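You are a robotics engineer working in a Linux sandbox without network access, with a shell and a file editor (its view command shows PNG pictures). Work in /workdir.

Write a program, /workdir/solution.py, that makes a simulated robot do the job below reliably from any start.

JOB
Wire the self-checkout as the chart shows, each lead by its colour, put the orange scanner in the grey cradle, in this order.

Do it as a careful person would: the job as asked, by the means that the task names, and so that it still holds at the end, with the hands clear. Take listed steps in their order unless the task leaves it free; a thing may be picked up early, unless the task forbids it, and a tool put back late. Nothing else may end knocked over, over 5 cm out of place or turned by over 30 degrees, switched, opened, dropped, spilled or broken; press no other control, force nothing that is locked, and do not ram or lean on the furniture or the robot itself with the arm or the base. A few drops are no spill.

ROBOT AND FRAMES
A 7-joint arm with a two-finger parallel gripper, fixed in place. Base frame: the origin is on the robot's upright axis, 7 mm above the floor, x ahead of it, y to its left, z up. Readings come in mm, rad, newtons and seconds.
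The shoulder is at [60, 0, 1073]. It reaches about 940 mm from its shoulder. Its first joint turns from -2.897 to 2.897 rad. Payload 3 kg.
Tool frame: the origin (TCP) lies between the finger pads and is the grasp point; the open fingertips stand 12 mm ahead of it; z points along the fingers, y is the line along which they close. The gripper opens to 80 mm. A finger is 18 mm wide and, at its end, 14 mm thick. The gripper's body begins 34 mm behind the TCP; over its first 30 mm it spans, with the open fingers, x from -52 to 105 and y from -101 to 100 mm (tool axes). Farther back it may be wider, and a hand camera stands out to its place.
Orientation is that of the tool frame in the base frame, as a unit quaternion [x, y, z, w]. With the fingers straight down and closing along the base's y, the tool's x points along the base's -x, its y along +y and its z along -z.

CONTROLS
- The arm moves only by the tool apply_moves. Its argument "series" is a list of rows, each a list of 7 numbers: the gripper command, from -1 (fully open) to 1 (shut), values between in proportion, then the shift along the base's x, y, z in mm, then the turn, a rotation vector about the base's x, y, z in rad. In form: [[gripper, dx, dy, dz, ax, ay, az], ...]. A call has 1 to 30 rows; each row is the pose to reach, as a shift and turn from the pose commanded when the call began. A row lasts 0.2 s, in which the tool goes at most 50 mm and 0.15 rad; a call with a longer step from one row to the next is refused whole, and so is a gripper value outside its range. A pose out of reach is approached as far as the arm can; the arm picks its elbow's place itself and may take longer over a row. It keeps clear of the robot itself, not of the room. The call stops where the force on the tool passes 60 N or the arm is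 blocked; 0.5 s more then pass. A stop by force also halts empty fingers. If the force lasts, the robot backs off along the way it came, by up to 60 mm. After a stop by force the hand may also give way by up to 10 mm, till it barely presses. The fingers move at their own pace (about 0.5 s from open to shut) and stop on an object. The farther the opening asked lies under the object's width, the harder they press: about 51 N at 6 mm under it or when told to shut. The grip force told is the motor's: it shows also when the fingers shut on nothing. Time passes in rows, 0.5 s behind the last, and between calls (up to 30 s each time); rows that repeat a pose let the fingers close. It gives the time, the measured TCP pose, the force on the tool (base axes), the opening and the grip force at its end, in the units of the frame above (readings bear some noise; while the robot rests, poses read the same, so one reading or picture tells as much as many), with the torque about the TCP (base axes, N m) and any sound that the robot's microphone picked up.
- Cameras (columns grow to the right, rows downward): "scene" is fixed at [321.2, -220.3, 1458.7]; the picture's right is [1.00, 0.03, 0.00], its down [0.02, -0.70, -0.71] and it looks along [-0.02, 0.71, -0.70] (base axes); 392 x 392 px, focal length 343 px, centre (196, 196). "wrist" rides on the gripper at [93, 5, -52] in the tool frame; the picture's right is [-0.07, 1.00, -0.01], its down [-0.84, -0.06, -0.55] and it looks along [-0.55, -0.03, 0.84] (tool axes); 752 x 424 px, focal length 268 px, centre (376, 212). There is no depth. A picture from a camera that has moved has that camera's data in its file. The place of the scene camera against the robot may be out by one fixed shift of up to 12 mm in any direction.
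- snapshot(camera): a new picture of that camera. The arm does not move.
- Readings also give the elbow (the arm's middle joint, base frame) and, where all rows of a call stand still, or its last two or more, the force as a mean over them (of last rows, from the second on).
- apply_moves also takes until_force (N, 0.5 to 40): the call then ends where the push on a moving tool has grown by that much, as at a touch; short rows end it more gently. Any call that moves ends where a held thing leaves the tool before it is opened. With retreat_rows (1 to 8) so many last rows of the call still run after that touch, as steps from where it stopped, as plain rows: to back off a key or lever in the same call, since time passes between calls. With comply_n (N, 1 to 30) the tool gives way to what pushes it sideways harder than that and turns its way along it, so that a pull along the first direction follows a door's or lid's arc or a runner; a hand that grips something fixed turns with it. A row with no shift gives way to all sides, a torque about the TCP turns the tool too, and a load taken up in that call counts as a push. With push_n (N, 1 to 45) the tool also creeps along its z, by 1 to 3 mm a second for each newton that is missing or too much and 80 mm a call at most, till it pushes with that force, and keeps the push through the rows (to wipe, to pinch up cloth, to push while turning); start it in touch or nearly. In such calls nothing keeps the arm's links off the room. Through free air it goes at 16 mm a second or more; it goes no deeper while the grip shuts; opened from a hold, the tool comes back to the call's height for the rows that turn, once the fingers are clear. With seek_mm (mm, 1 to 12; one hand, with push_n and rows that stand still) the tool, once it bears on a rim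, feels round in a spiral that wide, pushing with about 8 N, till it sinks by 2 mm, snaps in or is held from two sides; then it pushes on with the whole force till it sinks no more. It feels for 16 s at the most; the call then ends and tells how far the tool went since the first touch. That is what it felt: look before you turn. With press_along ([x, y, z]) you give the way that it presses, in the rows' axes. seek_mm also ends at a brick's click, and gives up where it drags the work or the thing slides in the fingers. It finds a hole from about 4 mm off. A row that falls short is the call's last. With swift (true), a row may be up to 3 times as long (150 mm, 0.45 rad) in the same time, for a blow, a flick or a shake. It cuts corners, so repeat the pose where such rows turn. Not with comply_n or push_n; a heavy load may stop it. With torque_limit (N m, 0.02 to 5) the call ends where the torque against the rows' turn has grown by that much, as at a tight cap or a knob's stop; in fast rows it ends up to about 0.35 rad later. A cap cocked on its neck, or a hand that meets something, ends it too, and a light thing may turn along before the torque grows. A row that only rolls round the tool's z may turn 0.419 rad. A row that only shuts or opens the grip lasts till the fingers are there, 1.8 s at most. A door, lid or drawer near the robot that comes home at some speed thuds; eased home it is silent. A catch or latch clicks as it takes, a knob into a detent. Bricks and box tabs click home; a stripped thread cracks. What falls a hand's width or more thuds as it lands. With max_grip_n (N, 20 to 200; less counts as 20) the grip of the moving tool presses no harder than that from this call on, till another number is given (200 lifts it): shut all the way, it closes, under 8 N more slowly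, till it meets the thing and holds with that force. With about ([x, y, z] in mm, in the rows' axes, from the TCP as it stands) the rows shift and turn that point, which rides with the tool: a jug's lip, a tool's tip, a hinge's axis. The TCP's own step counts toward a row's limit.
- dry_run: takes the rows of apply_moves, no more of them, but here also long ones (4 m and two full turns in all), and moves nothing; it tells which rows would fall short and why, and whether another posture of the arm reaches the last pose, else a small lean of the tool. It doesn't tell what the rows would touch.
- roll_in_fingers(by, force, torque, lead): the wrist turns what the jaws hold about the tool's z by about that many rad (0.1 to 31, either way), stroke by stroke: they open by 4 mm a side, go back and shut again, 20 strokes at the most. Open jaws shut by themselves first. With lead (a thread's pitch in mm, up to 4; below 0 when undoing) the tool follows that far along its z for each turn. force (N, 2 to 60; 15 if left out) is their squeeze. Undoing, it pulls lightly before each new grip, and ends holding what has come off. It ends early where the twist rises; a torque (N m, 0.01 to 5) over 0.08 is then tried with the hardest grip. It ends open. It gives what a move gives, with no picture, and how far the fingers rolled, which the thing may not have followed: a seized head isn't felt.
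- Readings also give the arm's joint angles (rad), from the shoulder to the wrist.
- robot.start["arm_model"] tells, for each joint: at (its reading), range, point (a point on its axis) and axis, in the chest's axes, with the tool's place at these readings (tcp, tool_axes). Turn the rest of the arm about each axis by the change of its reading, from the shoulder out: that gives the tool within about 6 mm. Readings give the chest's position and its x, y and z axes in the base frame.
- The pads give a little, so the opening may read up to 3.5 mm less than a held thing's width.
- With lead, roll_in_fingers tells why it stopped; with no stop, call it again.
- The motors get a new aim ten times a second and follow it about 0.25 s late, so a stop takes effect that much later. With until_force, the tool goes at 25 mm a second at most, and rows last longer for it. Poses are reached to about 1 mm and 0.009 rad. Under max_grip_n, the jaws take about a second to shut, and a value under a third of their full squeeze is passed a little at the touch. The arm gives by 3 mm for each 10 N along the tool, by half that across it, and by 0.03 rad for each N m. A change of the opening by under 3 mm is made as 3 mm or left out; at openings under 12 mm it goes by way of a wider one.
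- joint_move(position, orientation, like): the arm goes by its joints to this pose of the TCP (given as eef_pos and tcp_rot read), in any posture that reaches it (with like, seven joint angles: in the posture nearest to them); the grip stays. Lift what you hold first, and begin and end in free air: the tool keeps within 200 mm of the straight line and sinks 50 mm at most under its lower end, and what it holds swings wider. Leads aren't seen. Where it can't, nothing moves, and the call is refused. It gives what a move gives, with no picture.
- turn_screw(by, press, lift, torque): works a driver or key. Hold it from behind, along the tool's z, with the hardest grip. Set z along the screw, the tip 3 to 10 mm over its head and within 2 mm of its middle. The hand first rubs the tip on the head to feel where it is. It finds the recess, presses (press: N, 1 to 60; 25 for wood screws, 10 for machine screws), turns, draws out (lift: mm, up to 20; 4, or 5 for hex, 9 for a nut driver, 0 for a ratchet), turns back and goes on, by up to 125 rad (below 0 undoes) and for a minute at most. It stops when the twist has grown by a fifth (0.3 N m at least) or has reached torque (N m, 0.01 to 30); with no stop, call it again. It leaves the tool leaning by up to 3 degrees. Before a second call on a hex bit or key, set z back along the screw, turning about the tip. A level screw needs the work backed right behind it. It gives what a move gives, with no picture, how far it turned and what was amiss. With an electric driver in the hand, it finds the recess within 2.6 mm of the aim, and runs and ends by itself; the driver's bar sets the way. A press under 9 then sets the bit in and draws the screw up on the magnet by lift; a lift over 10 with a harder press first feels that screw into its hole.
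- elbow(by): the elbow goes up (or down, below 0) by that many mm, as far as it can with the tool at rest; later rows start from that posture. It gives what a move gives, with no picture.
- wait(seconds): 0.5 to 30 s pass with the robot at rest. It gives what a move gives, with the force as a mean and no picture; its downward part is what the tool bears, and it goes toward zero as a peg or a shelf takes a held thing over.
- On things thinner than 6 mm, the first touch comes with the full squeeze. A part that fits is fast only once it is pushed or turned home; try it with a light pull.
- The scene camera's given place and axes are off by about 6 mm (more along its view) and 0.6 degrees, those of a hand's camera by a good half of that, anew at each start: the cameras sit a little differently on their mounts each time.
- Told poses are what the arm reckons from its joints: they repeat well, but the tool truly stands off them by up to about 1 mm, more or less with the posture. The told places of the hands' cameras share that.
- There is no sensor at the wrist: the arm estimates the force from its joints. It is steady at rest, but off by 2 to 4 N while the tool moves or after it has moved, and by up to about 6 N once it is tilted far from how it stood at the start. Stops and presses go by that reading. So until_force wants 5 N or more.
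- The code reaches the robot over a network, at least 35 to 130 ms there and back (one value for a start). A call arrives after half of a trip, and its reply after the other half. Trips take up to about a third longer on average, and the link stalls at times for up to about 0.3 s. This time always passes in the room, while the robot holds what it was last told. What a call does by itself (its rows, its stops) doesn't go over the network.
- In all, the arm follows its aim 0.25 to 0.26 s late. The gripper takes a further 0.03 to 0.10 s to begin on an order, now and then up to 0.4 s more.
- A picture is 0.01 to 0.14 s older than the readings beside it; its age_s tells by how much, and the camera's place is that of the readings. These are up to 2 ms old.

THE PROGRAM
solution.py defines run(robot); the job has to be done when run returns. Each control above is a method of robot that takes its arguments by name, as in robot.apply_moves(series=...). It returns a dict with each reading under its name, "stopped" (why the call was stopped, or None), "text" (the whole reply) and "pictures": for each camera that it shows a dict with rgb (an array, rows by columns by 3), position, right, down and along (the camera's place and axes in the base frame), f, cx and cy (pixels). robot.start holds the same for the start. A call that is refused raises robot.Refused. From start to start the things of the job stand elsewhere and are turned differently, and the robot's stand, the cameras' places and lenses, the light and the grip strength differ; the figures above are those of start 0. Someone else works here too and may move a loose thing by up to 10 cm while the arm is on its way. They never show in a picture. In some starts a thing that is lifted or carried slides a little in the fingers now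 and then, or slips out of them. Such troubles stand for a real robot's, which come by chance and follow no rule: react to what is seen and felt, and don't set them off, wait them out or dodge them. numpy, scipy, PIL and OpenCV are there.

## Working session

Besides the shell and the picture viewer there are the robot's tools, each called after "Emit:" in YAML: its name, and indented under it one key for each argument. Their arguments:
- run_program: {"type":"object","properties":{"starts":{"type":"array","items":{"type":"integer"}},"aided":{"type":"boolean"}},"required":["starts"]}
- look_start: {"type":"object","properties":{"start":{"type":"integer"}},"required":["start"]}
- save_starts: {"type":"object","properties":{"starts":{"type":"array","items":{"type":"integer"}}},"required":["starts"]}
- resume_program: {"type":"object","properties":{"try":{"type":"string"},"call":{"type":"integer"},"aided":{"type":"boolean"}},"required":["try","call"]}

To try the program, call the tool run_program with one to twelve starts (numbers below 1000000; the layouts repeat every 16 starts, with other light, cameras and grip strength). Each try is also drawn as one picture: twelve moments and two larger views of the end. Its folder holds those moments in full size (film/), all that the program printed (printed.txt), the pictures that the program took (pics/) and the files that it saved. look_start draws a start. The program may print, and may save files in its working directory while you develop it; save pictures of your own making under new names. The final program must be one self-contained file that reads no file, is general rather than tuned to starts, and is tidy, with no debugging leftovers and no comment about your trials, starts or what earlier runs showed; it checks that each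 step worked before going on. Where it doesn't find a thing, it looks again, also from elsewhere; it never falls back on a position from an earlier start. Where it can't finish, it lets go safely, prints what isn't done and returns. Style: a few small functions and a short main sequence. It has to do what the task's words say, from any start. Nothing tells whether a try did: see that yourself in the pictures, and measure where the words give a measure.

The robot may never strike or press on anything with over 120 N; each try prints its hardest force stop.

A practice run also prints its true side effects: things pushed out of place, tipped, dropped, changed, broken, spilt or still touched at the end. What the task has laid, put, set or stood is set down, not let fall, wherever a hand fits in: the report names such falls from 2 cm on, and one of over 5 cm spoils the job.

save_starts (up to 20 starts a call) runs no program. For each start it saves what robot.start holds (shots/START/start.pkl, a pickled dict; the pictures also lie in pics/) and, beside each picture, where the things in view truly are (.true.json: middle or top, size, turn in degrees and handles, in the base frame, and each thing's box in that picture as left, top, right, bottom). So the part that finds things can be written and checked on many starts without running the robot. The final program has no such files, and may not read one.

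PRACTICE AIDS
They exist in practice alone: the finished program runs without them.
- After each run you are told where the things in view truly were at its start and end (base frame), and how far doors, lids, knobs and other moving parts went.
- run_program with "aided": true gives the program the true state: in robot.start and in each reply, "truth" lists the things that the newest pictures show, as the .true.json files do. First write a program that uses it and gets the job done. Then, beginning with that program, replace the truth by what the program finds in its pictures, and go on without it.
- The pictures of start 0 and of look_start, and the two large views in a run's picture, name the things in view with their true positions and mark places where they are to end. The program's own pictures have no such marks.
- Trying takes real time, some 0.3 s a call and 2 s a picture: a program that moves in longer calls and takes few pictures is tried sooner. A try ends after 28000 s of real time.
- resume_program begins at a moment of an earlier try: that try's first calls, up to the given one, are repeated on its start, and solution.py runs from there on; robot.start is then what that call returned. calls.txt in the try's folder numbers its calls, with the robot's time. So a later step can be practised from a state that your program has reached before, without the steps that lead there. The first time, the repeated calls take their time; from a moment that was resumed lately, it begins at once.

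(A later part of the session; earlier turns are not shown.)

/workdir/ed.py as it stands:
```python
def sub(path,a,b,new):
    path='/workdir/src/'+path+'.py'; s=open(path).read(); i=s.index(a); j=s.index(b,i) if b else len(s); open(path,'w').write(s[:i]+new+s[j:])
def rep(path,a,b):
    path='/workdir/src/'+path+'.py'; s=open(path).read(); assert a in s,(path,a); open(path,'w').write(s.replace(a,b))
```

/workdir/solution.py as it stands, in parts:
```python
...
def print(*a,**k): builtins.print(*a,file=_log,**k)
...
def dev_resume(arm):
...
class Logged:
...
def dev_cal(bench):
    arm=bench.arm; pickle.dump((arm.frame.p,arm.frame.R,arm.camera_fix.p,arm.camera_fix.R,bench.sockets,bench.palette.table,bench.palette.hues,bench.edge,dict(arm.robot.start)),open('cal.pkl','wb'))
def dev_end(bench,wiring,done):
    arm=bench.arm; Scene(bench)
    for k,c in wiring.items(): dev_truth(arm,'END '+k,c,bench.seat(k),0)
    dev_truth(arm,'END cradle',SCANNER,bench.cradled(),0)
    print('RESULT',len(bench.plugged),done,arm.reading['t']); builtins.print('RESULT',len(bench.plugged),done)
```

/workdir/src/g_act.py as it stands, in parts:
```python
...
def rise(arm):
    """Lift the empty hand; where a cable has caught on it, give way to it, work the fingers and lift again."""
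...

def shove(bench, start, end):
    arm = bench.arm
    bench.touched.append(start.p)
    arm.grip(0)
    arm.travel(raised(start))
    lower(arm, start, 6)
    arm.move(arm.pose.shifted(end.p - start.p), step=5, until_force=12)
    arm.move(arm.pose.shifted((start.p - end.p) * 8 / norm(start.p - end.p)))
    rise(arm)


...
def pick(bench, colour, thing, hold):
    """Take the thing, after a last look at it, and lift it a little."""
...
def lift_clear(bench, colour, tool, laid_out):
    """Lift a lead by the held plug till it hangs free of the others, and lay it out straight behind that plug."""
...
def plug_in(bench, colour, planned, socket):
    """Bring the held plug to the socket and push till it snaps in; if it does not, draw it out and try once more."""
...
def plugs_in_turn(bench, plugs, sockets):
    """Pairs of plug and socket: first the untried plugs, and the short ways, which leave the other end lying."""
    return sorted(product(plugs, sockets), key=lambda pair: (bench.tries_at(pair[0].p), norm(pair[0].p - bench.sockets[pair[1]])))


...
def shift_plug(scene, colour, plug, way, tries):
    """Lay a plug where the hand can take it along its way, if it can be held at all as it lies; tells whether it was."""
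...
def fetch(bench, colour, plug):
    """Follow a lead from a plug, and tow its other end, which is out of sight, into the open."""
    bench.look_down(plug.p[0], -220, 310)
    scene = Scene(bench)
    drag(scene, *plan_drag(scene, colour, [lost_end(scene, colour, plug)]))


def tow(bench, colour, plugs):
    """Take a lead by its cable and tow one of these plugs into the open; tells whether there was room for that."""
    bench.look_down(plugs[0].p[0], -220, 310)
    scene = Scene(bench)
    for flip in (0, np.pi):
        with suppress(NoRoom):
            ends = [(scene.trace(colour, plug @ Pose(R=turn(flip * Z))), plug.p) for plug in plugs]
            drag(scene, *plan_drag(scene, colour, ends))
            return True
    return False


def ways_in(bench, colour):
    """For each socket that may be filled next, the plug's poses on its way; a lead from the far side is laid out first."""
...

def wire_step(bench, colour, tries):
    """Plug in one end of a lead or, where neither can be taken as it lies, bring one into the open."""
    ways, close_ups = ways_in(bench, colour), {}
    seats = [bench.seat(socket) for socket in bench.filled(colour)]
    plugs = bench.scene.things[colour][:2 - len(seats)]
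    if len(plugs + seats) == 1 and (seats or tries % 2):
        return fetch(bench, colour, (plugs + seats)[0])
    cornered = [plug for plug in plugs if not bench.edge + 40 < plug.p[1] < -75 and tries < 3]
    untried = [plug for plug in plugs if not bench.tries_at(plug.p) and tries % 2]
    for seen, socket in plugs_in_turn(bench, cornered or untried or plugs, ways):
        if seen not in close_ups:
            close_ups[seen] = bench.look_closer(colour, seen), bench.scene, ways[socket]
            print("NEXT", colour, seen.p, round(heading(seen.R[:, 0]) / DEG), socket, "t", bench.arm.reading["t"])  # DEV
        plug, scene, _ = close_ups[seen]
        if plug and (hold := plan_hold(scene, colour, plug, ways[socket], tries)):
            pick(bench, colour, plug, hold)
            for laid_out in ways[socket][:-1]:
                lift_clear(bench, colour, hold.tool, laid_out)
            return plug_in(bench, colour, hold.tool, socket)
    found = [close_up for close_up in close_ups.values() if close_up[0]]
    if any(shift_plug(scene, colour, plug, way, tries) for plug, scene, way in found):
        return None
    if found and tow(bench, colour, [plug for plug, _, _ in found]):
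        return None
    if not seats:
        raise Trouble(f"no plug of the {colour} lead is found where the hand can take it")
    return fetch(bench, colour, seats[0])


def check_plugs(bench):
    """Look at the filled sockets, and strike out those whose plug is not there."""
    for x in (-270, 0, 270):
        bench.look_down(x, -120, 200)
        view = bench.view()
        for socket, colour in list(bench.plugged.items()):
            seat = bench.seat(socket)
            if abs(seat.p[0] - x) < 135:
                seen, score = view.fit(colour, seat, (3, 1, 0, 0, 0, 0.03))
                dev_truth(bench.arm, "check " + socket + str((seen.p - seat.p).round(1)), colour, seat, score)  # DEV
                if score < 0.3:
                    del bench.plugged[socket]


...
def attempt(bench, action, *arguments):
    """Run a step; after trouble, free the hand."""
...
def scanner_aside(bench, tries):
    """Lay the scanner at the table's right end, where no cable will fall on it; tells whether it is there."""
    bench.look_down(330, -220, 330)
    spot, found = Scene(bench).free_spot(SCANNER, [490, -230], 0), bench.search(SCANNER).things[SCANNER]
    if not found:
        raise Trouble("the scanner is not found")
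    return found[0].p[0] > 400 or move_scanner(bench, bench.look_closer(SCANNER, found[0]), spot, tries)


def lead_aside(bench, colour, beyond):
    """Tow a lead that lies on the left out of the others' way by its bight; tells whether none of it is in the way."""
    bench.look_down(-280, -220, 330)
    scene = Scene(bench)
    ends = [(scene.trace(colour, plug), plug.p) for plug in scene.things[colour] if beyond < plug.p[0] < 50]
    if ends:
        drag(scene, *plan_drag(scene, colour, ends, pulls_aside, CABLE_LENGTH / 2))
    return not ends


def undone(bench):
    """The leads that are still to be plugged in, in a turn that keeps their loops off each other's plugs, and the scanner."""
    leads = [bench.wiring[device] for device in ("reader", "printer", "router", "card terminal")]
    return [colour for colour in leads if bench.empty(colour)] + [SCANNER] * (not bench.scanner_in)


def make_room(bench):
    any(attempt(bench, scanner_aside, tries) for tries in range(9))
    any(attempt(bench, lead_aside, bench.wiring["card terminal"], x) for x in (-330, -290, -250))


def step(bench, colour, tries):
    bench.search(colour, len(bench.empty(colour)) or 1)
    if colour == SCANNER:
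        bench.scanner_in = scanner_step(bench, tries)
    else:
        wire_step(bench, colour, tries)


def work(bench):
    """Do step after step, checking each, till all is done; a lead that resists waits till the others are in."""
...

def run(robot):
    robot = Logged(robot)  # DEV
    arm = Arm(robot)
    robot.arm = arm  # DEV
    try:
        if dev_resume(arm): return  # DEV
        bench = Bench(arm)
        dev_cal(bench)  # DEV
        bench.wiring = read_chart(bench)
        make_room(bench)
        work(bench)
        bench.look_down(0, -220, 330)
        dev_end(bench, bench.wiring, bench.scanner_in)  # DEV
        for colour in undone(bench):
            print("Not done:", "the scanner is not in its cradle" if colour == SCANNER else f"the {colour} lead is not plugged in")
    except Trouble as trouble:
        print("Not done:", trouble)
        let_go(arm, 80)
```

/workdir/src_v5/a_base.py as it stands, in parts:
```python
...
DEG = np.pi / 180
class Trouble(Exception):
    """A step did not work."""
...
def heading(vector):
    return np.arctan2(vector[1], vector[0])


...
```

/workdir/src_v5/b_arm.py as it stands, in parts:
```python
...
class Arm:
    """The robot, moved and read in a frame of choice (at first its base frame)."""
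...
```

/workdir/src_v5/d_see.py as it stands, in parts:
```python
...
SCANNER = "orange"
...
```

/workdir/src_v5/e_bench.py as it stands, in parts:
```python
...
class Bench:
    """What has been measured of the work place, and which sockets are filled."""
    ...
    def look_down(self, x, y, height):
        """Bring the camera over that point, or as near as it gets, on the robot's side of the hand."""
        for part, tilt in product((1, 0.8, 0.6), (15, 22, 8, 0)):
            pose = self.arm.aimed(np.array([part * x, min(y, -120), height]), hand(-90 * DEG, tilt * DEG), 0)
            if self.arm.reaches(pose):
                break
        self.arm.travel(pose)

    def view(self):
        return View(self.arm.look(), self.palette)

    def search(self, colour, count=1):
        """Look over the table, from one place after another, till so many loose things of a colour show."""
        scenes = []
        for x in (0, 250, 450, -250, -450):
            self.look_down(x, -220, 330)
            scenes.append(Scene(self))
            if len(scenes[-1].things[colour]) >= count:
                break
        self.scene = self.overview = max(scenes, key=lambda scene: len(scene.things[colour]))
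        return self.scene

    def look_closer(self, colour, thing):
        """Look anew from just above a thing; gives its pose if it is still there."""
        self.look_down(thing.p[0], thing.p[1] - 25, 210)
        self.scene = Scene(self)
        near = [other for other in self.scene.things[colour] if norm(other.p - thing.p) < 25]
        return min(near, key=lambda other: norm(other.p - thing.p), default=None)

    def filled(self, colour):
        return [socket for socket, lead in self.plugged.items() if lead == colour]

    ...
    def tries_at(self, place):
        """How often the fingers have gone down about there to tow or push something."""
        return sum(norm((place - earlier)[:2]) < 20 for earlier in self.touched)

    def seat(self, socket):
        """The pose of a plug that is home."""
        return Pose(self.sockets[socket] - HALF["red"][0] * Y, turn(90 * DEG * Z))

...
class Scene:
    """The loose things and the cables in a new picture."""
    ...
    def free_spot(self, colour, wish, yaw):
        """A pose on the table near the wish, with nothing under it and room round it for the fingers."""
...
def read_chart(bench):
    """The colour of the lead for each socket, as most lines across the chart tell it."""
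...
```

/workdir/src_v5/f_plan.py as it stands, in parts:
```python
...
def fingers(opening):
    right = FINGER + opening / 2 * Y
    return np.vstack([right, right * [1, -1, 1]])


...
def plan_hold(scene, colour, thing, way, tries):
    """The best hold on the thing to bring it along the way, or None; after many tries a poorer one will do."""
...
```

```bash
cd /workdir && cat src/c_survey.py src/d_see.py
```

```text
# ---------------------------------------------------------------- the row of devices

SOCKETS = ("printer", "reader", "port 1", "port 2", "port 3", "port 4", "port 5", "card terminal", "router")
SOCKET_SPACING = np.array([-345, -200, -80, -40, 0, 40, 80, 200, 345])  # about where to search
SOCKET_HEIGHT, DIGIT_HEIGHT = 30, 50


def plane_grid(origin, across, down, xs, ys):
    return origin + xs[None, :, None] * across + ys[:, None, None] * down


def digit_spots(picture):
    """Pixels of small lime spots on a dark ground."""
    rgb = cv2.GaussianBlur(picture.rgb.astype(np.float32), (0, 0), 1)
    red, green, blue = cv2.split(rgb)
    lime = cv2.morphologyEx(np.maximum(np.minimum(green, 1.4 * red) - blue, 0), cv2.MORPH_TOPHAT, np.ones((21, 21)))
    count, labels, stats, centres = cv2.connectedComponentsWithStats(np.uint8((lime > 32) & (green > 0.75 * red)))
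    spots, usual = [], np.median(green)
    for (x, y, w, h, area), centre in zip(stats[1:], centres[1:]):
        around = green[max(y - 4, 0):y + h + 4, max(x - 4, 0):x + w + 4]
        if 4 <= area < 900 and max(w, h) < 50 and np.percentile(around, 45) < 0.62 * usual:
            spots.append(centre)
    return np.reshape(spots, (-1, 2))


def bench_from_digits(picture):
    """The bench frame, roughly, from the computer's five evenly spaced port numbers; or None."""
    eye = picture.pose.p
    spots = picture.on_level(digit_spots(picture), eye[2] - 1) - eye
    best, least = None, 0.03
    for first, last in combinations(spots, 2):
        span = norm(last - first)
        gaps = norm(np.linspace(first, last, 5)[:, None] - spots) / span
        row, misfit = spots[gaps.argmin(1)], gaps.min(1).max()
        middle = row.mean(0) * np.ptp(SOCKET_SPACING[2:7]) / span
        if misfit < least and 100 < norm(middle) < 900:
            right = (last - first) * np.sign(np.cross(last - first, middle)[2])
            best, least = Pose(eye + middle - DIGIT_HEIGHT * Z, turn(heading(right) * Z)), misfit
    return best


def front_view(arm, x, swing, tilt, distance):
    """A picture of the devices' fronts, from the robot's side."""
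    arm.travel(arm.aimed([x, 0, SOCKET_HEIGHT], hand((swing - 90) * DEG, -tilt * DEG), distance))
    return arm.look()


def find_bench(arm):
    """Look around, first where the scene camera points, till the computer is seen."""
    scene, height = arm.robot.start["pictures"]["scene"], arm.shoulder[2] - 60
    watched = scene["position"] + scene["along"] * (height - 180 - scene["position"][2]) / scene["along"][2]
    for reach in (450, 550, 380):
        for offset in (0, -20, 20, -45, 45, -80, 80):
            bearing = heading(watched - arm.shoulder) + offset * DEG
            place = (arm.shoulder + turn(bearing * Z) @ X * reach) * [1, 1, 0] + height * Z
            try:
                arm.travel(Pose(place, hand(bearing + np.pi, -12 * DEG)))
                arm.frame = bench_from_digits(arm.look()) or Pose()
                if arm.frame.p.any():
                    closer = bench_from_digits(front_view(arm, 0, 0, 15, 270))
                    if closer:
                        arm.frame = arm.frame @ closer
                        return
            except Trouble:
                pass
            arm.frame = Pose()
    raise Trouble("the computer was not found")


def socket_pattern(tall, ground, pitch):
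    """A dark slot with a bright rim on a face of that brightness."""
    x, z = np.meshgrid(np.arange(-10, 10.01, pitch), np.arange(-7.5, 7.51, pitch))
    out = np.maximum(abs(x) - 6.9, abs(z) - (4.9 if tall else 3.1))
    return cv2.GaussianBlur(np.float32(np.interp(out, [-0.5, -0.25, 0.25, 0.5], [0, 1, 1, ground])), (0, 0), 0.6 / pitch)


def spot_socket(picture, index, near, reach):
    """The pixel of the socket that lies about there, or None."""
    pitch = 0.25
    xs, zs = (np.arange(-half, half + 0.01, pitch) for half in (reach + 10, reach / 2 + 7.5))
    pixel = picture.pixels(near)
    if (abs(pixel - picture.centre) > picture.centre - 15).any() or norm(near - picture.pose.p) > 300:
        return None
    grey = np.sqrt(picture.rgb.astype(np.float32).mean(2) + picture.rgb.min(2))
    face = cv2.GaussianBlur(picture.sample(grey, plane_grid(near, X, Z, xs, zs)), (0, 0), 1)
    tall = SOCKETS[index] in ("port 5", "router")
    match = np.max([cv2.matchTemplate(face, socket_pattern(tall, ground, pitch), cv2.TM_CCOEFF_NORMED)
                    for ground in (0, 0.15, 0.4, 1.2)], 0)
    if match.max() < 0.7:
        return None
    row, column = ndimage.center_of_mass(np.maximum(match - match.max() + 0.04, 0))
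    return picture.pixels(near + (column * pitch - reach) * X + (row * pitch - reach / 2) * Z)


def adjust(sightings, expected):
    """Fit the sockets' places and the hand camera's mounting error to all sightings."""
    def unpack(values):
        return Pose(values[:3], turn(values[3:6] / 200)), expected + values[6:].reshape(-1, 3)

    def misfit(values):
        fix, sockets = unpack(values)
        errors = [picture.pixels(sockets[index], picture.pose @ fix) - pixel for picture, index, pixel in sightings]
        return np.r_[np.ravel(errors), 0.04 * values[:6], 0.01 * values[6:]]

    fit = least_squares(misfit, np.zeros(6 + expected.size), loss="soft_l1", f_scale=0.3)
    return *unpack(fit.x), norm(fit.fun[:2 * len(sightings)].reshape(-1, 2))


def survey(arm):
    """Measure all sockets, calibrate the hand camera on them and settle the bench frame."""
    expected = np.array([[x, 0.0, SOCKET_HEIGHT] for x in SOCKET_SPACING])
    views = [(0, 0, -8, 175), (0, 50, 12, 175), (-270, 28, 18, 190), (-270, -22, 18, 190), (-110, 0, 20, 190),
             (0, 0, 27, 170), (0, -50, 12, 175), (270, -28, 18, 190), (270, 22, 18, 190), (110, 0, 20, 190)]
    sightings = []
    for change in (0, 12, -12):
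        for x, swing, tilt, distance in views:
            try:
                picture = front_view(arm, x, swing + change, tilt, distance + abs(change))
            except Trouble as trouble:
                print("view", x, swing, tilt, trouble)  # DEV
                continue
            spots = [spot_socket(picture, index, near, 18) for index, near in enumerate(expected)]
            sightings += [(picture, index, spot) for index, spot in enumerate(spots) if spot is not None]
        errors = adjust(sightings, expected)[2]
        print("sight", [(s[1], round(e, 1)) for s, e in zip(sightings, errors.tolist())])  # DEV
        sightings = [sighting for sighting, error in zip(sightings, errors) if error < 1.5]
        if np.bincount([index for _, index, _ in sightings], minlength=len(SOCKETS)).min() >= 2:
            break
    else:
        raise Trouble("not all sockets were found")
    arm.camera_fix, sockets, _ = adjust(sightings, expected)
    slope = np.polyfit(sockets[:, 0], sockets[:, 1], 1)[0]
    settled = Pose(sockets[2:7].mean(0) - SOCKET_HEIGHT * Z, turn(np.arctan(slope) * Z))
    arm.frame = arm.frame @ settled
    return settled.inv()(sockets)


# ---------------------------------------------------------------- seeing plugs and the scanner

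# Things go by their colour. Each has its x along its length, a plug's toward its metal tip.
SCANNER = "orange"
LEADS = ("blue", "yellow", "red", "green")
HUES = {"blue": 110, "yellow": 293, "red": 350, "green": 232, "orange": 328}
HALF = dict(zip(HUES, np.array([(16, 8.5, 7), (16, 9, 6), (16, 9, 6), (16, 9, 6), (52, 22, 13)])))
TIP = {"blue": 13, "yellow": 9, "red": 9, "green": 9, "orange": 0}
TIP_TOP = {"blue": 4, "yellow": 3, "red": 3, "green": 3, "orange": 2}  # where the colour ends on the front
SURE = 0.45  # the least match of a thing that is there


def lattice(xs, ys, zs):
    return np.array(list(product(xs, ys, zs)), float).reshape(-1, 3)


def corners(half):
    return lattice(*np.outer(half, (-1, 1)))


def lying(colour, place, yaw):
    return Pose([place[0], place[1], HALF[colour][2]], turn(yaw * Z))


def chroma(rgb):
    """Hue and strength of colour as one complex number, whatever the brightness."""
    red, green, blue = np.moveaxis(np.float32(rgb), -1, 0)
    return (red - green + 1j * (blue - green)) / ((red + green + blue) / 3 + 15)


class Palette:
    """The colours of the table and the things in today's light, learnt from pixels of the table top."""

    def __init__(self, pixels):
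        self.table, self.hues = np.median(pixels, (0, 1)), np.array(list(HUES.values())) * DEG
        tints = self.tints(pixels)
        tints = tints[abs(tints) > 0.45]
        for _ in range(4):
            nearest = abs(wrap(np.angle(tints)[:, None] - self.hues)).argmin(1)
            self.hues = np.angle([tints[nearest == k].sum() + np.exp(1j * hue) for k, hue in enumerate(self.hues)])

    def tints(self, rgb):
        return chroma(rgb) - chroma(self.table)

    def masks(self, rgb):
        """For each colour, how far (0 to 1) each pixel has it."""
        tints = self.tints(cv2.GaussianBlur(rgb, (0, 0), 0.8))
        off = abs(wrap(np.angle(tints) - np.float32(self.hues)[:, None, None]))
        fits = (off == off.min(0)) & (off < 40 * DEG)
        return {colour: np.float32(np.clip(abs(tints) / (0.24 if colour == "blue" else 0.38) - 0.5, 0, 1) * fit)
                for colour, fit in zip(HUES, fits)}


@cache
def edge_points(colour):
    """Along a body's rounded edges: the rounding's centre and radius, the direction and the two faces."""
    edges = []
    for axis, a, b in product(range(3), (-1, 1), (-1, 1)):
        line, first, second = np.roll(np.eye(3), -axis, 0) * [[1], [a], [b]]
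        corner = first + second
        for part in (np.linspace(-0.7, 0.7, 9), (-0.65, -0.5, 0.5, 0.65), (-0.4, 0, 0.4))[axis]:
            radius = 7 if colour == SCANNER else 2 + 2 * corner[0]
            centre = (part * line + corner) * HALF[colour] - radius * corner
            if corner[0] > 0 > corner[2]:
                centre, radius = [HALF[colour][0], centre[1], TIP_TOP[colour]], 0
            edges.append((centre, [radius] * 3, line, first, second))
    return np.swapaxes(edges, 0, 1)


class View:
    """A picture sorted into the things' colours."""

    def __init__(self, picture, palette):
        self.picture, self.masks = picture, palette.masks(picture.rgb)

    def shows(self, colour, points):
        return self.picture.sample(self.masks[colour], points)

    def match(self, colour, places, axes, sharp=False):
        """How well the thing's outline fits the picture in each of many poses (1 at best)."""
        def shown(local, image=self.masks[colour]):
            return np.float32(self.picture.sample(image, local @ axes.transpose(0, 2, 1) + places[:, None]))

        def step(by, *image):
            return shown(centres + (radii - by) * out, *image) - shown(centres + (radii + by) * out, *image)

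        centres, radii, lines, first, second = edge_points(colour)
        rays = np.einsum("nji,nj->ni", axes, self.picture.pose.p - places)[:, None] - centres
        out = np.cross(lines, rays)
        faces = np.sign((rays * first).sum(2)) + np.sign((rays * second).sum(2))
        outline, crease = (faces == 0) * norm(out), (faces > 0) * (radii[:, 0] == 0)
        out *= (np.sign((out * (first + second)).sum(2)) / norm(out))[..., None]
        score = np.average(step(1) + step(3), 1, outline) / 2
        if sharp:
            abrupt = norm(step(0.35, self.picture.rgb)) / (norm(step(1.2, self.picture.rgb)) + 15)
            return 0.3 * score + 0.9 * (np.minimum(abrupt, 1) * (outline + crease)).sum(1) / ((outline + crease).sum(1) + 6)
        if colour == SCANNER:
            return score
        cable, beyond = (shown(lattice(end * np.array([19, 22, 25, 28]), [0], [0])).mean(1) for end in (-1, 1.2))
        body = shown(lattice([-10, -5, 0, 5, 10], [-3, 3], [0])).mean(1)
        return 0.75 * score + 0.25 * (cable - 0.5 * beyond) + 0.5 * (body - 1)

    def fit(self, colour, pose, spread=(3, 3, 0, 0, 0, 0.1), sharp=False):
        """The best pose near the given one, and its match; spread is along and about the thing's axes."""
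        noise, mean, scatter = np.random.default_rng(0), np.zeros(6), np.eye(6)
        count, rounds = (600, 14) if sharp else (100, 6)
        for _ in range(rounds):
            trials = noise.multivariate_normal(mean, scatter, count) * np.sign(spread)
            shifts, turns = np.hsplit(trials * spread, 2)
            scores = self.match(colour, pose(shifts), pose.R @ Rotation.from_rotvec(turns).as_matrix(), sharp)
            best = trials[np.argsort(0.003 * norm(trials) ** 2 - scores)[:count // 10]]
            mean, scatter = best.mean(0), (best - mean).T @ (best - mean) / len(best)
        shift, twist = np.split(mean * spread, 2)
        return pose @ Pose(shift, turn(twist)), scores.max()

    def find(self, colour, edge):
        """The poses of that colour's things between the table's edge and the devices, the surest first."""
        half = HALF[colour]
        grid = plane_grid(half[2] * Z, X, Y, np.arange(-620, 620, 2.25), np.arange(edge + 4, 0, 2.25))
        cover = ndimage.uniform_filter(self.shows(colour, grid), round(0.8 * half[1]))
        seeds = grid[::2, ::2][cover[::2, ::2] > (0.5 if colour == SCANNER else 0.7)]
        seeds = seeds[::len(seeds) // 400 + 1]
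        if not len(seeds):
            return []
        yaws, found, kept = np.arange(0, 360, 15) * DEG, [], []
        scores = np.array([self.match(colour, seeds, np.tile(turn(yaw * Z), (len(seeds), 1, 1))) for yaw in yaws])
        while scores.max() > 0.15 and len(found) < 8:
            way, seed = np.unravel_index(scores.argmax(), scores.shape)
            found.append(self.fit(colour, lying(colour, seeds[seed], yaws[way]), [half[1] / 3] * 2 + [0, 0, 0, 0.15]))
            scores[np.ix_(abs(wrap(yaws - yaws[way])) < 0.8, norm(seeds - seeds[seed]) < 1.3 * half[1])] = 0
        for pose, score in sorted(found, key=lambda item: -item[1]):
            if score > SURE and pose.p[1] < -8 and all((abs(other.inv()(pose.p)) > 1.6 * half).any() for other in kept):
                pose.score = score  # DEV
                kept.append(pose)
        return kept
```

Emit:
run_program:
  starts: [148,149,151,152,154,155,158,159]
  aided: true

```text
start 148: the program ran to its end; ended at 785 s after 388 calls; force stops 0; side effects: none; picture: runs/087_start148/film.png
truly, at the start (base frame, mm): red lead middle [538.0, 68.0, 742.0]; red plug middle [410.0, 159.0, 746.0], turned 68.0 degrees; red plug middle [485.0, 210.0, 746.0], turned 29.0 degrees; yellow lead middle [236.0, 593.0, 742.0]; yellow plug middle [330.0, 465.0, 746.0], turned -126.0 degrees; yellow plug middle [342.0, 503.0, 746.0], turned -159.0 degrees; green lead middle [89.0, 556.0, 742.0]; green plug middle [167.0, 415.0, 746.0], turned -146.0 degrees; green plug middle [222.0, 491.0, 746.0], turned -106.0 degrees; blue lead middle [725.0, 203.0, 763.0]; blue plug middle [559.0, 221.0, 747.0], turned 76.0 degrees; blue plug middle [626.0, 233.0, 747.0], turned 132.0 degrees; orange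 scanner middle [358.0, 396.0, 753.0], turned 111.0 degrees; grey cradle top [419.0, 657.0, 786.0], turned -50.0 degrees; wiring chart middle [731.0, 585.0, 881.0], turned -53.0 degrees
truly, at the end (base frame, mm): red lead middle [299.0, 561.0, 756.0]; red plug middle [433.0, 513.0, 770.0], turned -50.0 degrees; red plug middle [263.0, 716.0, 770.0], turned -50.0 degrees; yellow lead middle [303.0, 459.0, 752.0]; yellow plug middle [357.0, 605.0, 769.0], turned -50.0 degrees; yellow plug middle [459.0, 482.0, 770.0], turned -51.0 degrees; green lead middle [512.0, 334.0, 759.0]; green plug middle [510.0, 421.0, 770.0], turned -50.0 degrees; green plug middle [613.0, 298.0, 770.0], turned -50.0 degrees; blue lead middle [528.0, 266.0, 768.0]; blue plug middle [538.0, 391.0, 770.0], turned 131.0 degrees; blue plug middle [707.0, 188.0, 770.0], turned -52.0 degrees; orange scanner middle [420.0, 656.0, 799.0], turned 130.0 degrees; grey cradle top [419.0, 657.0, 786.0], turned -50.0 degrees; wiring chart middle [731.0, 585.0, 881.0], turned -53.0 degrees
RESULT 8 True

start 149: the program ran to its end; ended at 879 s after 440 calls; force stops 1, the hardest at 60 N; side effects: none; picture: runs/087_start149/film.png
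truly, at the start (base frame, mm): red lead middle [569.0, 180.0, 742.0]; red plug middle [468.0, 289.0, 745.0], turned 21.0 degrees; red plug middle [495.0, 313.0, 745.0], turned 42.0 degrees; yellow lead middle [254.0, 651.0, 742.0]; yellow plug middle [348.0, 516.0, 745.0], turned -132.0 degrees; yellow plug middle [384.0, 586.0, 745.0], turned -126.0 degrees; green lead middle [225.0, 577.0, 742.0]; green plug middle [256.0, 428.0, 745.0], turned 179.0 degrees; green plug middle [319.0, 463.0, 745.0], turned -160.0 degrees; blue lead middle [613.0, 316.0, 742.0]; blue plug middle [485.0, 431.0, 746.0], turned 45.0 degrees; blue plug middle [542.0, 426.0, 746.0], turned 48.0 degrees; orange scanner middle [402.0, 344.0, 752.0], turned 148.0 degrees; grey cradle top [470.0, 699.0, 785.0], turned -45.0 degrees
truly, at the end (base frame, mm): red lead middle [305.0, 558.0, 750.0]; red plug middle [310.0, 745.0, 769.0], turned -45.0 degrees; red plug middle [496.0, 556.0, 769.0], turned -45.0 degrees; yellow lead middle [369.0, 494.0, 752.0]; yellow plug middle [412.0, 642.0, 769.0], turned -45.0 degrees; yellow plug middle [524.0, 528.0, 770.0], turned -46.0 degrees; green lead middle [601.0, 359.0, 752.0]; green plug middle [580.0, 471.0, 770.0], turned -45.0 degrees; green plug middle [693.0, 357.0, 769.0], turned -45.0 degrees; blue lead middle [618.0, 280.0, 751.0]; blue plug middle [795.0, 255.0, 769.0], turned -46.0 degrees; blue plug middle [610.0, 443.0, 769.0], turned -45.0 degrees; orange scanner middle [468.0, 699.0, 798.0], turned -45.0 degrees; grey cradle top [470.0, 699.0, 785.0], turned -45.0 degrees
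RESULT 8 True

start 151: the program ran to its end; ended at 807 s after 402 calls; force stops 0; side effects: none; picture: runs/087_start151/film.png
truly, at the start (base frame, mm): red lead middle [531.0, 265.0, 736.0]; red plug middle [379.0, 273.0, 739.0], turned 77.0 degrees; red plug middle [391.0, 326.0, 739.0], turned 77.0 degrees; yellow lead middle [321.0, 468.0, 736.0]; yellow plug middle [437.0, 404.0, 739.0], turned -105.0 degrees; yellow plug middle [477.0, 419.0, 739.0], turned -110.0 degrees; green lead middle [161.0, 600.0, 736.0]; green plug middle [280.0, 482.0, 739.0], turned -159.0 degrees; green plug middle [283.0, 581.0, 739.0], turned -138.0 degrees; blue lead middle [614.0, 246.0, 737.0]; blue plug middle [476.0, 369.0, 740.0], turned 47.0 degrees; blue plug middle [603.0, 373.0, 740.0], turned 43.0 degrees; orange scanner middle [326.0, 627.0, 746.0], turned 30.0 degrees; grey cradle top [406.0, 705.0, 779.0], turned -46.0 degrees
truly, at the end (base frame, mm): red lead middle [293.0, 599.0, 750.0]; red plug middle [429.0, 562.0, 762.0], turned -46.0 degrees; red plug middle [246.0, 754.0, 763.0], turned -46.0 degrees; yellow lead middle [304.0, 509.0, 744.0]; yellow plug middle [347.0, 649.0, 763.0], turned -46.0 degrees; yellow plug middle [457.0, 533.0, 763.0], turned -47.0 degrees; green lead middle [532.0, 376.0, 744.0]; green plug middle [513.0, 475.0, 763.0], turned -46.0 degrees; green plug middle [623.0, 359.0, 763.0], turned -46.0 degrees; blue lead middle [534.0, 257.0, 743.0]; blue plug middle [541.0, 447.0, 763.0], turned -45.0 degrees; blue plug middle [725.0, 257.0, 763.0], turned -47.0 degrees; orange scanner middle [407.0, 706.0, 792.0], turned 133.0 degrees; grey cradle top [406.0, 705.0, 779.0], turned -46.0 degrees
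RESULT 8 True

start 152: the program ran to its end; ended at 853 s after 411 calls; force stops 0; side effects: none; picture: runs/087_start152/film.png
truly, at the start (base frame, mm): red lead middle [571.0, 252.0, 744.0]; red plug middle [435.0, 309.0, 747.0], turned 75.0 degrees; red plug middle [457.0, 352.0, 747.0], turned 66.0 degrees; yellow lead middle [150.0, 714.0, 744.0]; yellow plug middle [308.0, 642.0, 747.0], turned -77.0 degrees; yellow plug middle [268.0, 729.0, 747.0], turned -143.0 degrees; green lead middle [98.0, 707.0, 745.0]; green plug middle [154.0, 585.0, 747.0], turned -109.0 degrees; green plug middle [209.0, 592.0, 748.0], turned -167.0 degrees; blue lead middle [627.0, 371.0, 744.0]; blue plug middle [463.0, 396.0, 748.0], turned 101.0 degrees; blue plug middle [543.0, 473.0, 748.0], turned 96.0 degrees; orange scanner middle [419.0, 519.0, 754.0], turned 125.0 degrees; grey cradle top [404.0, 787.0, 787.0], turned -46.0 degrees
truly, at the end (base frame, mm): red lead middle [291.0, 681.0, 758.0]; red plug middle [429.0, 644.0, 771.0], turned -45.0 degrees; red plug middle [245.0, 835.0, 771.0], turned -46.0 degrees; yellow lead middle [306.0, 580.0, 752.0]; yellow plug middle [346.0, 729.0, 771.0], turned -43.0 degrees; yellow plug middle [457.0, 615.0, 771.0], turned -47.0 degrees; green lead middle [521.0, 458.0, 753.0]; green plug middle [512.0, 557.0, 772.0], turned -46.0 degrees; green plug middle [623.0, 442.0, 772.0], turned -45.0 degrees; blue lead middle [526.0, 352.0, 752.0]; blue plug middle [542.0, 529.0, 771.0], turned -44.0 degrees; blue plug middle [725.0, 339.0, 771.0], turned -46.0 degrees; orange scanner middle [405.0, 786.0, 800.0], turned 134.0 degrees; grey cradle top [404.0, 787.0, 787.0], turned -46.0 degrees
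RESULT 8 True

start 154: the program ran to its end; ended at 803 s after 377 calls; force stops 0; side effects: none; picture: runs/087_start154/film.png
truly, at the start (base frame, mm): red lead middle [477.0, 299.0, 745.0]; red plug middle [342.0, 372.0, 748.0], turned 60.0 degrees; red plug middle [367.0, 388.0, 748.0], turned 76.0 degrees; yellow lead middle [194.0, 740.0, 745.0]; yellow plug middle [261.0, 625.0, 748.0], turned -118.0 degrees; yellow plug middle [315.0, 628.0, 748.0], turned -147.0 degrees; green lead middle [19.0, 611.0, 744.0]; green plug middle [166.0, 527.0, 748.0], turned -115.0 degrees; green plug middle [153.0, 595.0, 748.0], turned -117.0 degrees; blue lead middle [597.0, 340.0, 745.0]; blue plug middle [520.0, 437.0, 749.0], turned 33.0 degrees; blue plug middle [524.0, 495.0, 749.0], turned 54.0 degrees; orange scanner middle [370.0, 525.0, 755.0], turned 148.0 degrees; grey cradle top [350.0, 782.0, 788.0], turned -44.0 degrees
truly, at the end (base frame, mm): red lead middle [238.0, 667.0, 759.0]; red plug middle [380.0, 639.0, 772.0], turned -43.0 degrees; red plug middle [188.0, 823.0, 773.0], turned -44.0 degrees; yellow lead middle [247.0, 565.0, 753.0]; yellow plug middle [409.0, 613.0, 772.0], turned -44.0 degrees; yellow plug middle [293.0, 723.0, 772.0], turned -44.0 degrees; green lead middle [430.0, 392.0, 753.0]; green plug middle [583.0, 447.0, 772.0], turned -44.0 degrees; green plug middle [467.0, 557.0, 773.0], turned -44.0 degrees; blue lead middle [522.0, 357.0, 755.0]; blue plug middle [688.0, 348.0, 772.0], turned -45.0 degrees; blue plug middle [498.0, 531.0, 773.0], turned -43.0 degrees; orange scanner middle [350.0, 782.0, 801.0], turned -44.0 degrees; grey cradle top [350.0, 782.0, 788.0], turned -44.0 degrees
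RESULT 8 True

start 155: the program ran to its end; ended at 789 s after 355 calls; force stops 0; side effects: none; picture: runs/087_start155/film.png
truly, at the start (base frame, mm): red lead middle [366.0, 122.0, 751.0]; red plug middle [302.0, 273.0, 756.0], turned -4.0 degrees; red plug middle [371.0, 260.0, 756.0], turned 30.0 degrees; yellow lead middle [124.0, 561.0, 752.0]; yellow plug middle [196.0, 463.0, 756.0], turned -85.0 degrees; yellow plug middle [281.0, 505.0, 756.0], turned -91.0 degrees; green lead middle [31.0, 534.0, 752.0]; green plug middle [34.0, 402.0, 756.0], turned -140.0 degrees; green plug middle [171.0, 415.0, 756.0], turned -136.0 degrees; blue lead middle [452.0, 352.0, 752.0]; blue plug middle [320.0, 427.0, 757.0], turned 76.0 degrees; blue plug middle [350.0, 443.0, 757.0], turned 87.0 degrees; orange scanner middle [217.0, 330.0, 763.0], turned -62.0 degrees; grey cradle top [252.0, 684.0, 796.0], turned -42.0 degrees
truly, at the end (base frame, mm): red lead middle [97.0, 532.0, 761.0]; red plug middle [89.0, 720.0, 780.0], turned -41.0 degrees; red plug middle [285.0, 543.0, 780.0], turned -43.0 degrees; yellow lead middle [152.0, 470.0, 760.0]; yellow plug middle [316.0, 516.0, 779.0], turned -42.0 degrees; yellow plug middle [197.0, 623.0, 780.0], turned -42.0 degrees; green lead middle [346.0, 294.0, 760.0]; green plug middle [494.0, 355.0, 780.0], turned -42.0 degrees; green plug middle [375.0, 463.0, 780.0], turned -42.0 degrees; blue lead middle [401.0, 260.0, 761.0]; blue plug middle [405.0, 435.0, 780.0], turned -41.0 degrees; blue plug middle [603.0, 260.0, 780.0], turned -42.0 degrees; orange scanner middle [253.0, 683.0, 809.0], turned -42.0 degrees; grey cradle top [252.0, 684.0, 796.0], turned -42.0 degrees
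RESULT 8 True

start 158: the program ran to its end; ended at 863 s after 426 calls; force stops 0; side effects: none; picture: runs/087_start158/film.png
truly, at the start (base frame, mm): red lead middle [526.0, -43.0, 749.0]; red plug middle [453.0, 53.0, 752.0], turned -19.0 degrees; red plug middle [485.0, 122.0, 752.0], turned 17.0 degrees; yellow lead middle [260.0, 535.0, 749.0]; yellow plug middle [327.0, 453.0, 752.0], turned -108.0 degrees; yellow plug middle [405.0, 427.0, 752.0], turned -134.0 degrees; green lead middle [176.0, 389.0, 749.0]; green plug middle [250.0, 224.0, 752.0], turned -144.0 degrees; green plug middle [235.0, 309.0, 752.0], turned 171.0 degrees; blue lead middle [709.0, 85.0, 749.0]; blue plug middle [607.0, 170.0, 753.0], turned 24.0 degrees; blue plug middle [606.0, 214.0, 753.0], turned 34.0 degrees; orange scanner middle [408.0, 263.0, 759.0], turned -17.0 degrees; grey cradle top [407.0, 548.0, 792.0], turned -46.0 degrees
truly, at the end (base frame, mm): red lead middle [290.0, 434.0, 763.0]; red plug middle [433.0, 404.0, 776.0], turned -45.0 degrees; red plug middle [247.0, 595.0, 776.0], turned -46.0 degrees; yellow lead middle [287.0, 349.0, 760.0]; yellow plug middle [460.0, 376.0, 776.0], turned -47.0 degrees; yellow plug middle [349.0, 490.0, 777.0], turned -45.0 degrees; green lead middle [478.0, 151.0, 758.0]; green plug middle [628.0, 204.0, 777.0], turned -46.0 degrees; green plug middle [517.0, 319.0, 777.0], turned -45.0 degrees; blue lead middle [540.0, 102.0, 758.0]; blue plug middle [546.0, 292.0, 776.0], turned -45.0 degrees; blue plug middle [731.0, 102.0, 776.0], turned -46.0 degrees; orange scanner middle [409.0, 546.0, 805.0], turned 134.0 degrees; grey cradle top [407.0, 548.0, 792.0], turned -46.0 degrees
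RESULT 8 True

start 159: the program ran to its end; ended at 819 s after 384 calls; force stops 0; side effects: none; picture: runs/087_start159/film.png
truly, at the start (base frame, mm): red lead middle [441.0, 289.0, 752.0]; red plug middle [285.0, 354.0, 756.0], turned 54.0 degrees; red plug middle [349.0, 382.0, 756.0], turned 75.0 degrees; yellow lead middle [206.0, 643.0, 752.0]; yellow plug middle [243.0, 465.0, 756.0], turned -170.0 degrees; yellow plug middle [308.0, 579.0, 756.0], turned -175.0 degrees; green lead middle [67.0, 602.0, 752.0]; green plug middle [89.0, 492.0, 756.0], turned -85.0 degrees; green plug middle [182.0, 480.0, 756.0], turned -155.0 degrees; blue lead middle [620.0, 288.0, 752.0]; blue plug middle [462.0, 385.0, 757.0], turned 61.0 degrees; blue plug middle [566.0, 374.0, 757.0], turned 85.0 degrees; orange scanner middle [408.0, 536.0, 763.0], turned 45.0 degrees; grey cradle top [326.0, 726.0, 796.0], turned -41.0 degrees
truly, at the end (base frame, mm): red lead middle [207.0, 600.0, 774.0]; red plug middle [364.0, 586.0, 780.0], turned 139.0 degrees; red plug middle [163.0, 759.0, 780.0], turned -41.0 degrees; yellow lead middle [237.0, 503.0, 760.0]; yellow plug middle [393.0, 560.0, 779.0], turned -43.0 degrees; yellow plug middle [273.0, 665.0, 779.0], turned -41.0 degrees; green lead middle [484.0, 365.0, 762.0]; green plug middle [454.0, 507.0, 780.0], turned -40.0 degrees; green plug middle [576.0, 403.0, 780.0], turned -40.0 degrees; blue lead middle [537.0, 293.0, 767.0]; blue plug middle [686.0, 309.0, 780.0], turned 138.0 degrees; blue plug middle [486.0, 481.0, 780.0], turned 142.0 degrees; orange scanner middle [328.0, 725.0, 809.0], turned 139.0 degrees; grey cradle top [326.0, 726.0, 796.0], turned -41.0 degrees
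RESULT 8 True
```

```bash
cd /workdir && ./st runs/087*
```

```text
148: oDg Dy y+ Dy y+ rL + r+ b+ b+ gL + g+ o=8 True
149: oDg Dy U Dy y+ y+ rsh rL + r+ Db b+ bW19 <#306 STOP> !(blue thing) b+ gL + g+ o=8 True
151: S oDg Dg y+ y+ rL + r- R+ Db b+ b+ Dg gL + g+ o=8 True
152: oDg !(cable alone) Dg Dg !(cable alone) Dy !(cable alone) Dy y+ Dy U y+ rL + r+ Db b+ b+ gL + g+ oW0 !(orange thing) o=8 True
154: oDg Dg Dy y+ y+ Dr rL + r+ b+ Db b+ gL + g+ o=8 True
155: oDg Dy y+ y+ rL + r+ Db Db b+ b+ gL + g+ o=8 True
158: oDg Dy Dy y+ y+ rL + r+ b- R+ b+ gL !(tool got)) gL + g- R+ o=8 True
159: S S S oDg y+ y+ rL + r+ Db b+ b+ gL + g+ o!(was seen) o=8 True
```

```bash
cd /workdir && ./seg 87_149 299 309 210 | cut -c1-210; grep -B1 "^Trying" runs/087_start158/log.txt | head -1 | cut -c1-150
```

```text
#299 joint p=[99.9 -116.7 99.7] F=[0.5 -0.8 0.3] w=29.0/0.1 0
~hover blue at [101.6 -113.5 7.0] pitch 0.0 score 0.85 true-off [-0.7 -0.8 -1.0] dyaw 1 tilt 90 h 14
#301 p=[99.9 -116.4 44.4] F=[0.3 0.7 0.2] w=29.0/0.0 2
#302 p=[99.9 -116.8 18.9] F=[0.6 1.5 2.5] w=29.0/0.1 {uf7} 9
#303 p=[99.7 -117.1 19.4] F=[0.4 0.7 4.7] w=18.5/18.3 {'max_grip_n': 20} 1
WIDTH 185.0
#304 p=[99.7 -117.1 18.9] F=[0.5 0.9 2.3] w=22.6/1.7 {'max_grip_n': 200} 1
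#305 p=[99.5 -117.2 17.9] F=[-0.2 1.6 1.2] w=22.6/1.5 2
#306 p=[99.5 -116.6 20.8] F=[0.0 -0.3 3.8] w=19.0/6.0 1  stopped in row 1:  passed its limit at 60 N 
#307 p=[61.9 -114.3 60.6] F=[4.0 4.8 -4.2] w=15.6/62.1 {uf10} 30  stopped in row 10:  
#308 p=[61.1 -114.5 33.8] F=[-0.3 -1.1 0.5] w=15.6/62.4 {uf9} 6 
#309 p=[61.3 -114.8 20.7] F=[0.1 -1.2 0.1] w=15.6/62.4 {uf6} 13  stopped in row 9:  
SETDOWN [-0.63 -0.5   2.61]
   #315 apply t=605.6 (25.1) p=[-216.8, -222.3, 152.6] F=[1.1, -0.1, -0.5] r= w=17.1/41.3 {'until_force': 12} 28 stopped in row 6: the force on the to
```

```bash
cd /workdir && python3 - <<'EOF'
from ed import *
sub('g_act','def run(robot):',None,'''def report(bench):
    for colour in undone(bench):
        print("Not done:", "the scanner is not in its cradle" if colour == SCANNER else f"the {colour} lead is not in")


def run(robot):
    robot = Logged(robot)  # DEV
    arm = Arm(robot)
    robot.arm = arm  # DEV
    try:
        if dev_resume(arm): return  # DEV
        bench = Bench(arm)
        dev_cal(bench)  # DEV
        bench.wiring = read_chart(bench)
    except Trouble as trouble:
        print("Not done: neither the leads nor the scanner, as", trouble)
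        with suppress(Trouble):
            rise(arm)
        return
    make_room(bench)
    work(bench)
    attempt(bench, Bench.look_over, 0)
    dev_end(bench, bench.wiring, bench.scanner_in)  # DEV
    report(bench)
''')
rep('e_bench','''    def view(self):''','''    def look_over(self, x, height=330):
        """Look at the table from high above, at about that x."""
        self.look_down(x, -220, height)
        return Scene(self)

    def view(self):''')
rep('e_bench','''            self.look_down(x, -220, 330)
            scenes.append(Scene(self))
''','''            scenes.append(self.look_over(x))
''')
rep('g_act','''    bench.look_down(plug.p[0], -220, 310)
    scene = Scene(bench)
''','''    scene = bench.look_over(plug.p[0], 310)
''')
rep('g_act','''    bench.look_down(plugs[0].p[0], -220, 310)
    scene = Scene(bench)
''','''    scene = bench.look_over(plugs[0].p[0], 310)
''')
rep('g_act','''    bench.look_down(330, -220, 330)
    spot, found = Scene(bench).free_spot(''','''    spot, found = bench.look_over(330).free_spot(''')
rep('g_act','''    bench.look_down(-280, -220, 330)
    scene = Scene(bench)
''','''    scene = bench.look_over(-280)
''')
sub('g_act','def wire_step(','def check_plugs(','''def bring_out(bench, colour, found, tries):
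    """Bring a plug into the open: by its body, by its cable, or by the cable from the end that is plugged in."""
    if any(shift_plug(scene, colour, plug, way, tries) for plug, scene, way in found):
        return
    if found and tow(bench, colour, [plug for plug, _, _ in found]):
        return
    if not bench.filled(colour):
        raise Trouble(f"no plug of the {colour} lead is found where the hand can take it")
    fetch(bench, colour, bench.seat(bench.filled(colour)[0]))


def wire_step(bench, colour, tries):
    """Plug in one end of a lead or, where neither can be taken as it lies, bring one into the open."""
    ways, close_ups = ways_in(bench, colour), {}
    seats = [bench.seat(socket) for socket in bench.filled(colour)]
    plugs = bench.scene.things[colour][:2 - len(seats)]
    if len(plugs + seats) == 1 and (seats or tries % 2):
        return fetch(bench, colour, (plugs + seats)[0])
    cornered = [plug for plug in plugs if not bench.edge + 40 < plug.p[1] < -75 and tries < 3]
    untried = [plug for plug in plugs if not bench.tries_at(plug.p) and tries % 2]
    for seen, socket in plugs_in_turn(bench, cornered or untried or plugs, ways):
        if seen not in close_ups:
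            close_ups[seen] = bench.look_closer(colour, seen), bench.scene, ways[socket]
            print("NEXT", colour, seen.p, round(heading(seen.R[:, 0]) / DEG), socket, "t", bench.arm.reading["t"])  # DEV
        plug, scene, _ = close_ups[seen]
        if plug and (hold := plan_hold(scene, colour, plug, ways[socket], tries)):
            pick(bench, colour, plug, hold)
            for laid_out in ways[socket][:-1]:
                lift_clear(bench, colour, hold.tool, laid_out)
            return plug_in(bench, colour, hold.tool, socket)
    return bring_out(bench, colour, [close_up for close_up in close_ups.values() if close_up[0]], tries)


''')
rep('c_survey','''            except Trouble as trouble:
                print("view", x, swing, tilt, trouble)  # DEV
''','''            except Trouble:
''')
rep('e_bench','"""How often the fingers have gone down about there to tow or push something."""','"""How often the fingers have gone down about there since the last plug went in."""')
rep('g_act','''def make_room(bench):
''','''def make_room(bench):
    """Clear the scanner and the lead that goes in last from where the first leads will hang."""
''')
rep('g_act','''def shove(bench, start, end):
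''','''def shove(bench, start, end):
    """Push along the table with the shut fingers."""
''')
rep('g_act','''def step(bench, colour, tries):
''','''def step(bench, colour, tries):
    """Find the things of a colour anew and bring them one step on."""
''')
EOF
./mk; cat > fin <<'EOF'
#!/bin/bash
cd /workdir; cat src/a_base.py src/b_arm.py src/c_survey.py src/d_see.py src/e_bench.py src/f_plan.py src/g_act.py | grep -v "# DEV$" > solution.py
python3 - <<'PY'
import ast,re,builtins,collections
s=open('/workdir/solution.py').read(); t=ast.parse(s)
words=collections.Counter(re.findall(r'\w+',s))
defs=set()
for n in ast.walk(t):
    if isinstance(n,(ast.FunctionDef,ast.ClassDef)): defs.add(n.name)
    elif isinstance(n,ast.Name) and isinstance(n.ctx,ast.Store): defs.add(n.id)
    elif isinstance(n,ast.alias): defs.add(n.asname or n.name)
    elif isinstance(n,ast.arg): defs.add(n.arg)
    elif isinstance(n,ast.ExceptHandler) and n.name: defs.add(n.name)
print('once',[d for d in defs if words[d]==1])
print('undefined',{n.id for n in ast.walk(t) if isinstance(n,ast.Name) and n.id not in defs and not hasattr(builtins,n.id)})
for f in ast.walk(t):
    if isinstance(f,ast.FunctionDef):
        st={n.id for n in ast.walk(f) if isinstance(n,ast.Name) and isinstance(n.ctx,ast.Store)}|{a.arg for a in f.args.args}
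        ld={n.id for n in ast.walk(f) if isinstance(n,ast.Name) and isinstance(n.ctx,ast.Load)}
        if st-ld-{'_','self'}: print('unused',f.name,st-ld)
print(len(s.splitlines()),'lines')
for i,l in enumerate(s.splitlines()):
    if len(l)>120: print(i+1,len(l),l)
PY
EOF
chmod +x fin; ./fin
```

```text
once ['__call__', '__matmul__', 'labels']
undefined set()
unused digit_spots {'count', 'labels'}
unused plan_hold {'_', 'cost'}
unused pulls_aside {'colour'}
unused plan_drag {'cost'}
unused plan_shove {'cost'}
unused check_plugs {'seen'}
1407 lines
226 122             path += [Pose(last.p + part * shift, turn(part * swing) @ last.R) for part in np.arange(1, count + 1) / count]
318 121     return cv2.GaussianBlur(np.float32(np.interp(out, [-0.5, -0.25, 0.25, 0.5], [0, 1, 1, ground])), (0, 0), 0.6 / pitch)
475 124             return 0.3 * score + 0.9 * (np.minimum(abrupt, 1) * (outline + crease)).sum(1) / ((outline + crease).sum(1) + 6)
533 122         self.housings = [(Pose([self.sockets[name][0], (front + back) / 2, 0]), np.array([half, (back - front) / 2, top]))
649 129         return np.sum(self.picture.on_level(pixels, 0)[..., 0] * self.masks[colour] ** 4) / (np.sum(self.masks[colour] ** 4) + 1)
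683 121     runs = [(colour, np.mean([at for at, _ in run])) for colour, run in groupby(enumerate(colours), lambda item: item[1])
705 121             votes.update(map(wiring_on_line, np.where(shown.max(0) > 0.8, np.take(LEADS, shown.argmax(0)), "").tolist()))
835 123     shifts = np.array([turn(way * DEG * Z) @ X * far for way in range(0, 360, 15) for far in (50, 80, 120, 170, 230, 300)])
851 130     return lattice(np.arange(farthest, min(farthest + 120, pinched[0] - 40), 20), [scene.bench.edge + 100], pinched[2:]) - pinched
873 124     contacts = [(15 * abs(part), [part * length, side * width, 0], side * Y) for side in (-1, 1) for part in (0, -0.9, 0.9)]
882 132         cost += 0.1 * far + 0.2 * abs(veer) + 150 * scene.cover(clutter, room + shift) + 30 * scene.bench.tries_at(scanner(contact))
897 122             if fits(way_down(start), 0, boxes) and fits(path, 0, bench.housings) and workable(bench.arm, start, path[-1]):
941 123             leaning = [Pose(upright.p, turn(swing * DEG * Z) @ upright.R @ turn(-side * 65 * DEG * X)) for swing in SWINGS]
1066 124     path = [Pose(first + gone * (last - first) + turned * climb * Z, turn(turned * swing * Z) @ start.R @ turn(gone * tilt))
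1082 123     arm.go(*(Pose(start.p + part * climb, turn(part * swing * Z) @ start.R) for part in (0.5, 1)), step=20, until_force=12)
1116 125     """Push toward the sockets, level and without side load, till a plug snaps, the force is reached or y is at the limit."""
1120 126         if not arm.move(arm.commanded.shifted(onward + 0.15 * arm.force[0] * X + 0.7 * (height - arm.pose.p[2]) * Z), step=2):
1143 121     upright, tilted = (tips_at(arm.pose.p, SOCKET_HEIGHT - 10, R) for R in (hand(heading(arm.pose.R[:, 0])), arm.pose.R))
1187 130     return sorted(product(plugs, sockets), key=lambda pair: (bench.tries_at(pair[0].p), norm(pair[0].p - bench.sockets[pair[1]])))
1201 121     """Lay a plug where the hand can take it along its way, if it can be held at all as it lies; tells whether it was."""
1230 123     """For each socket that may be filled next, the plug's poses on its way; a lead from the far side is laid out first."""
1353 126     """The leads that are still to be plugged in, in a turn that keeps their loops off each other's plugs, and the scanner."""
```

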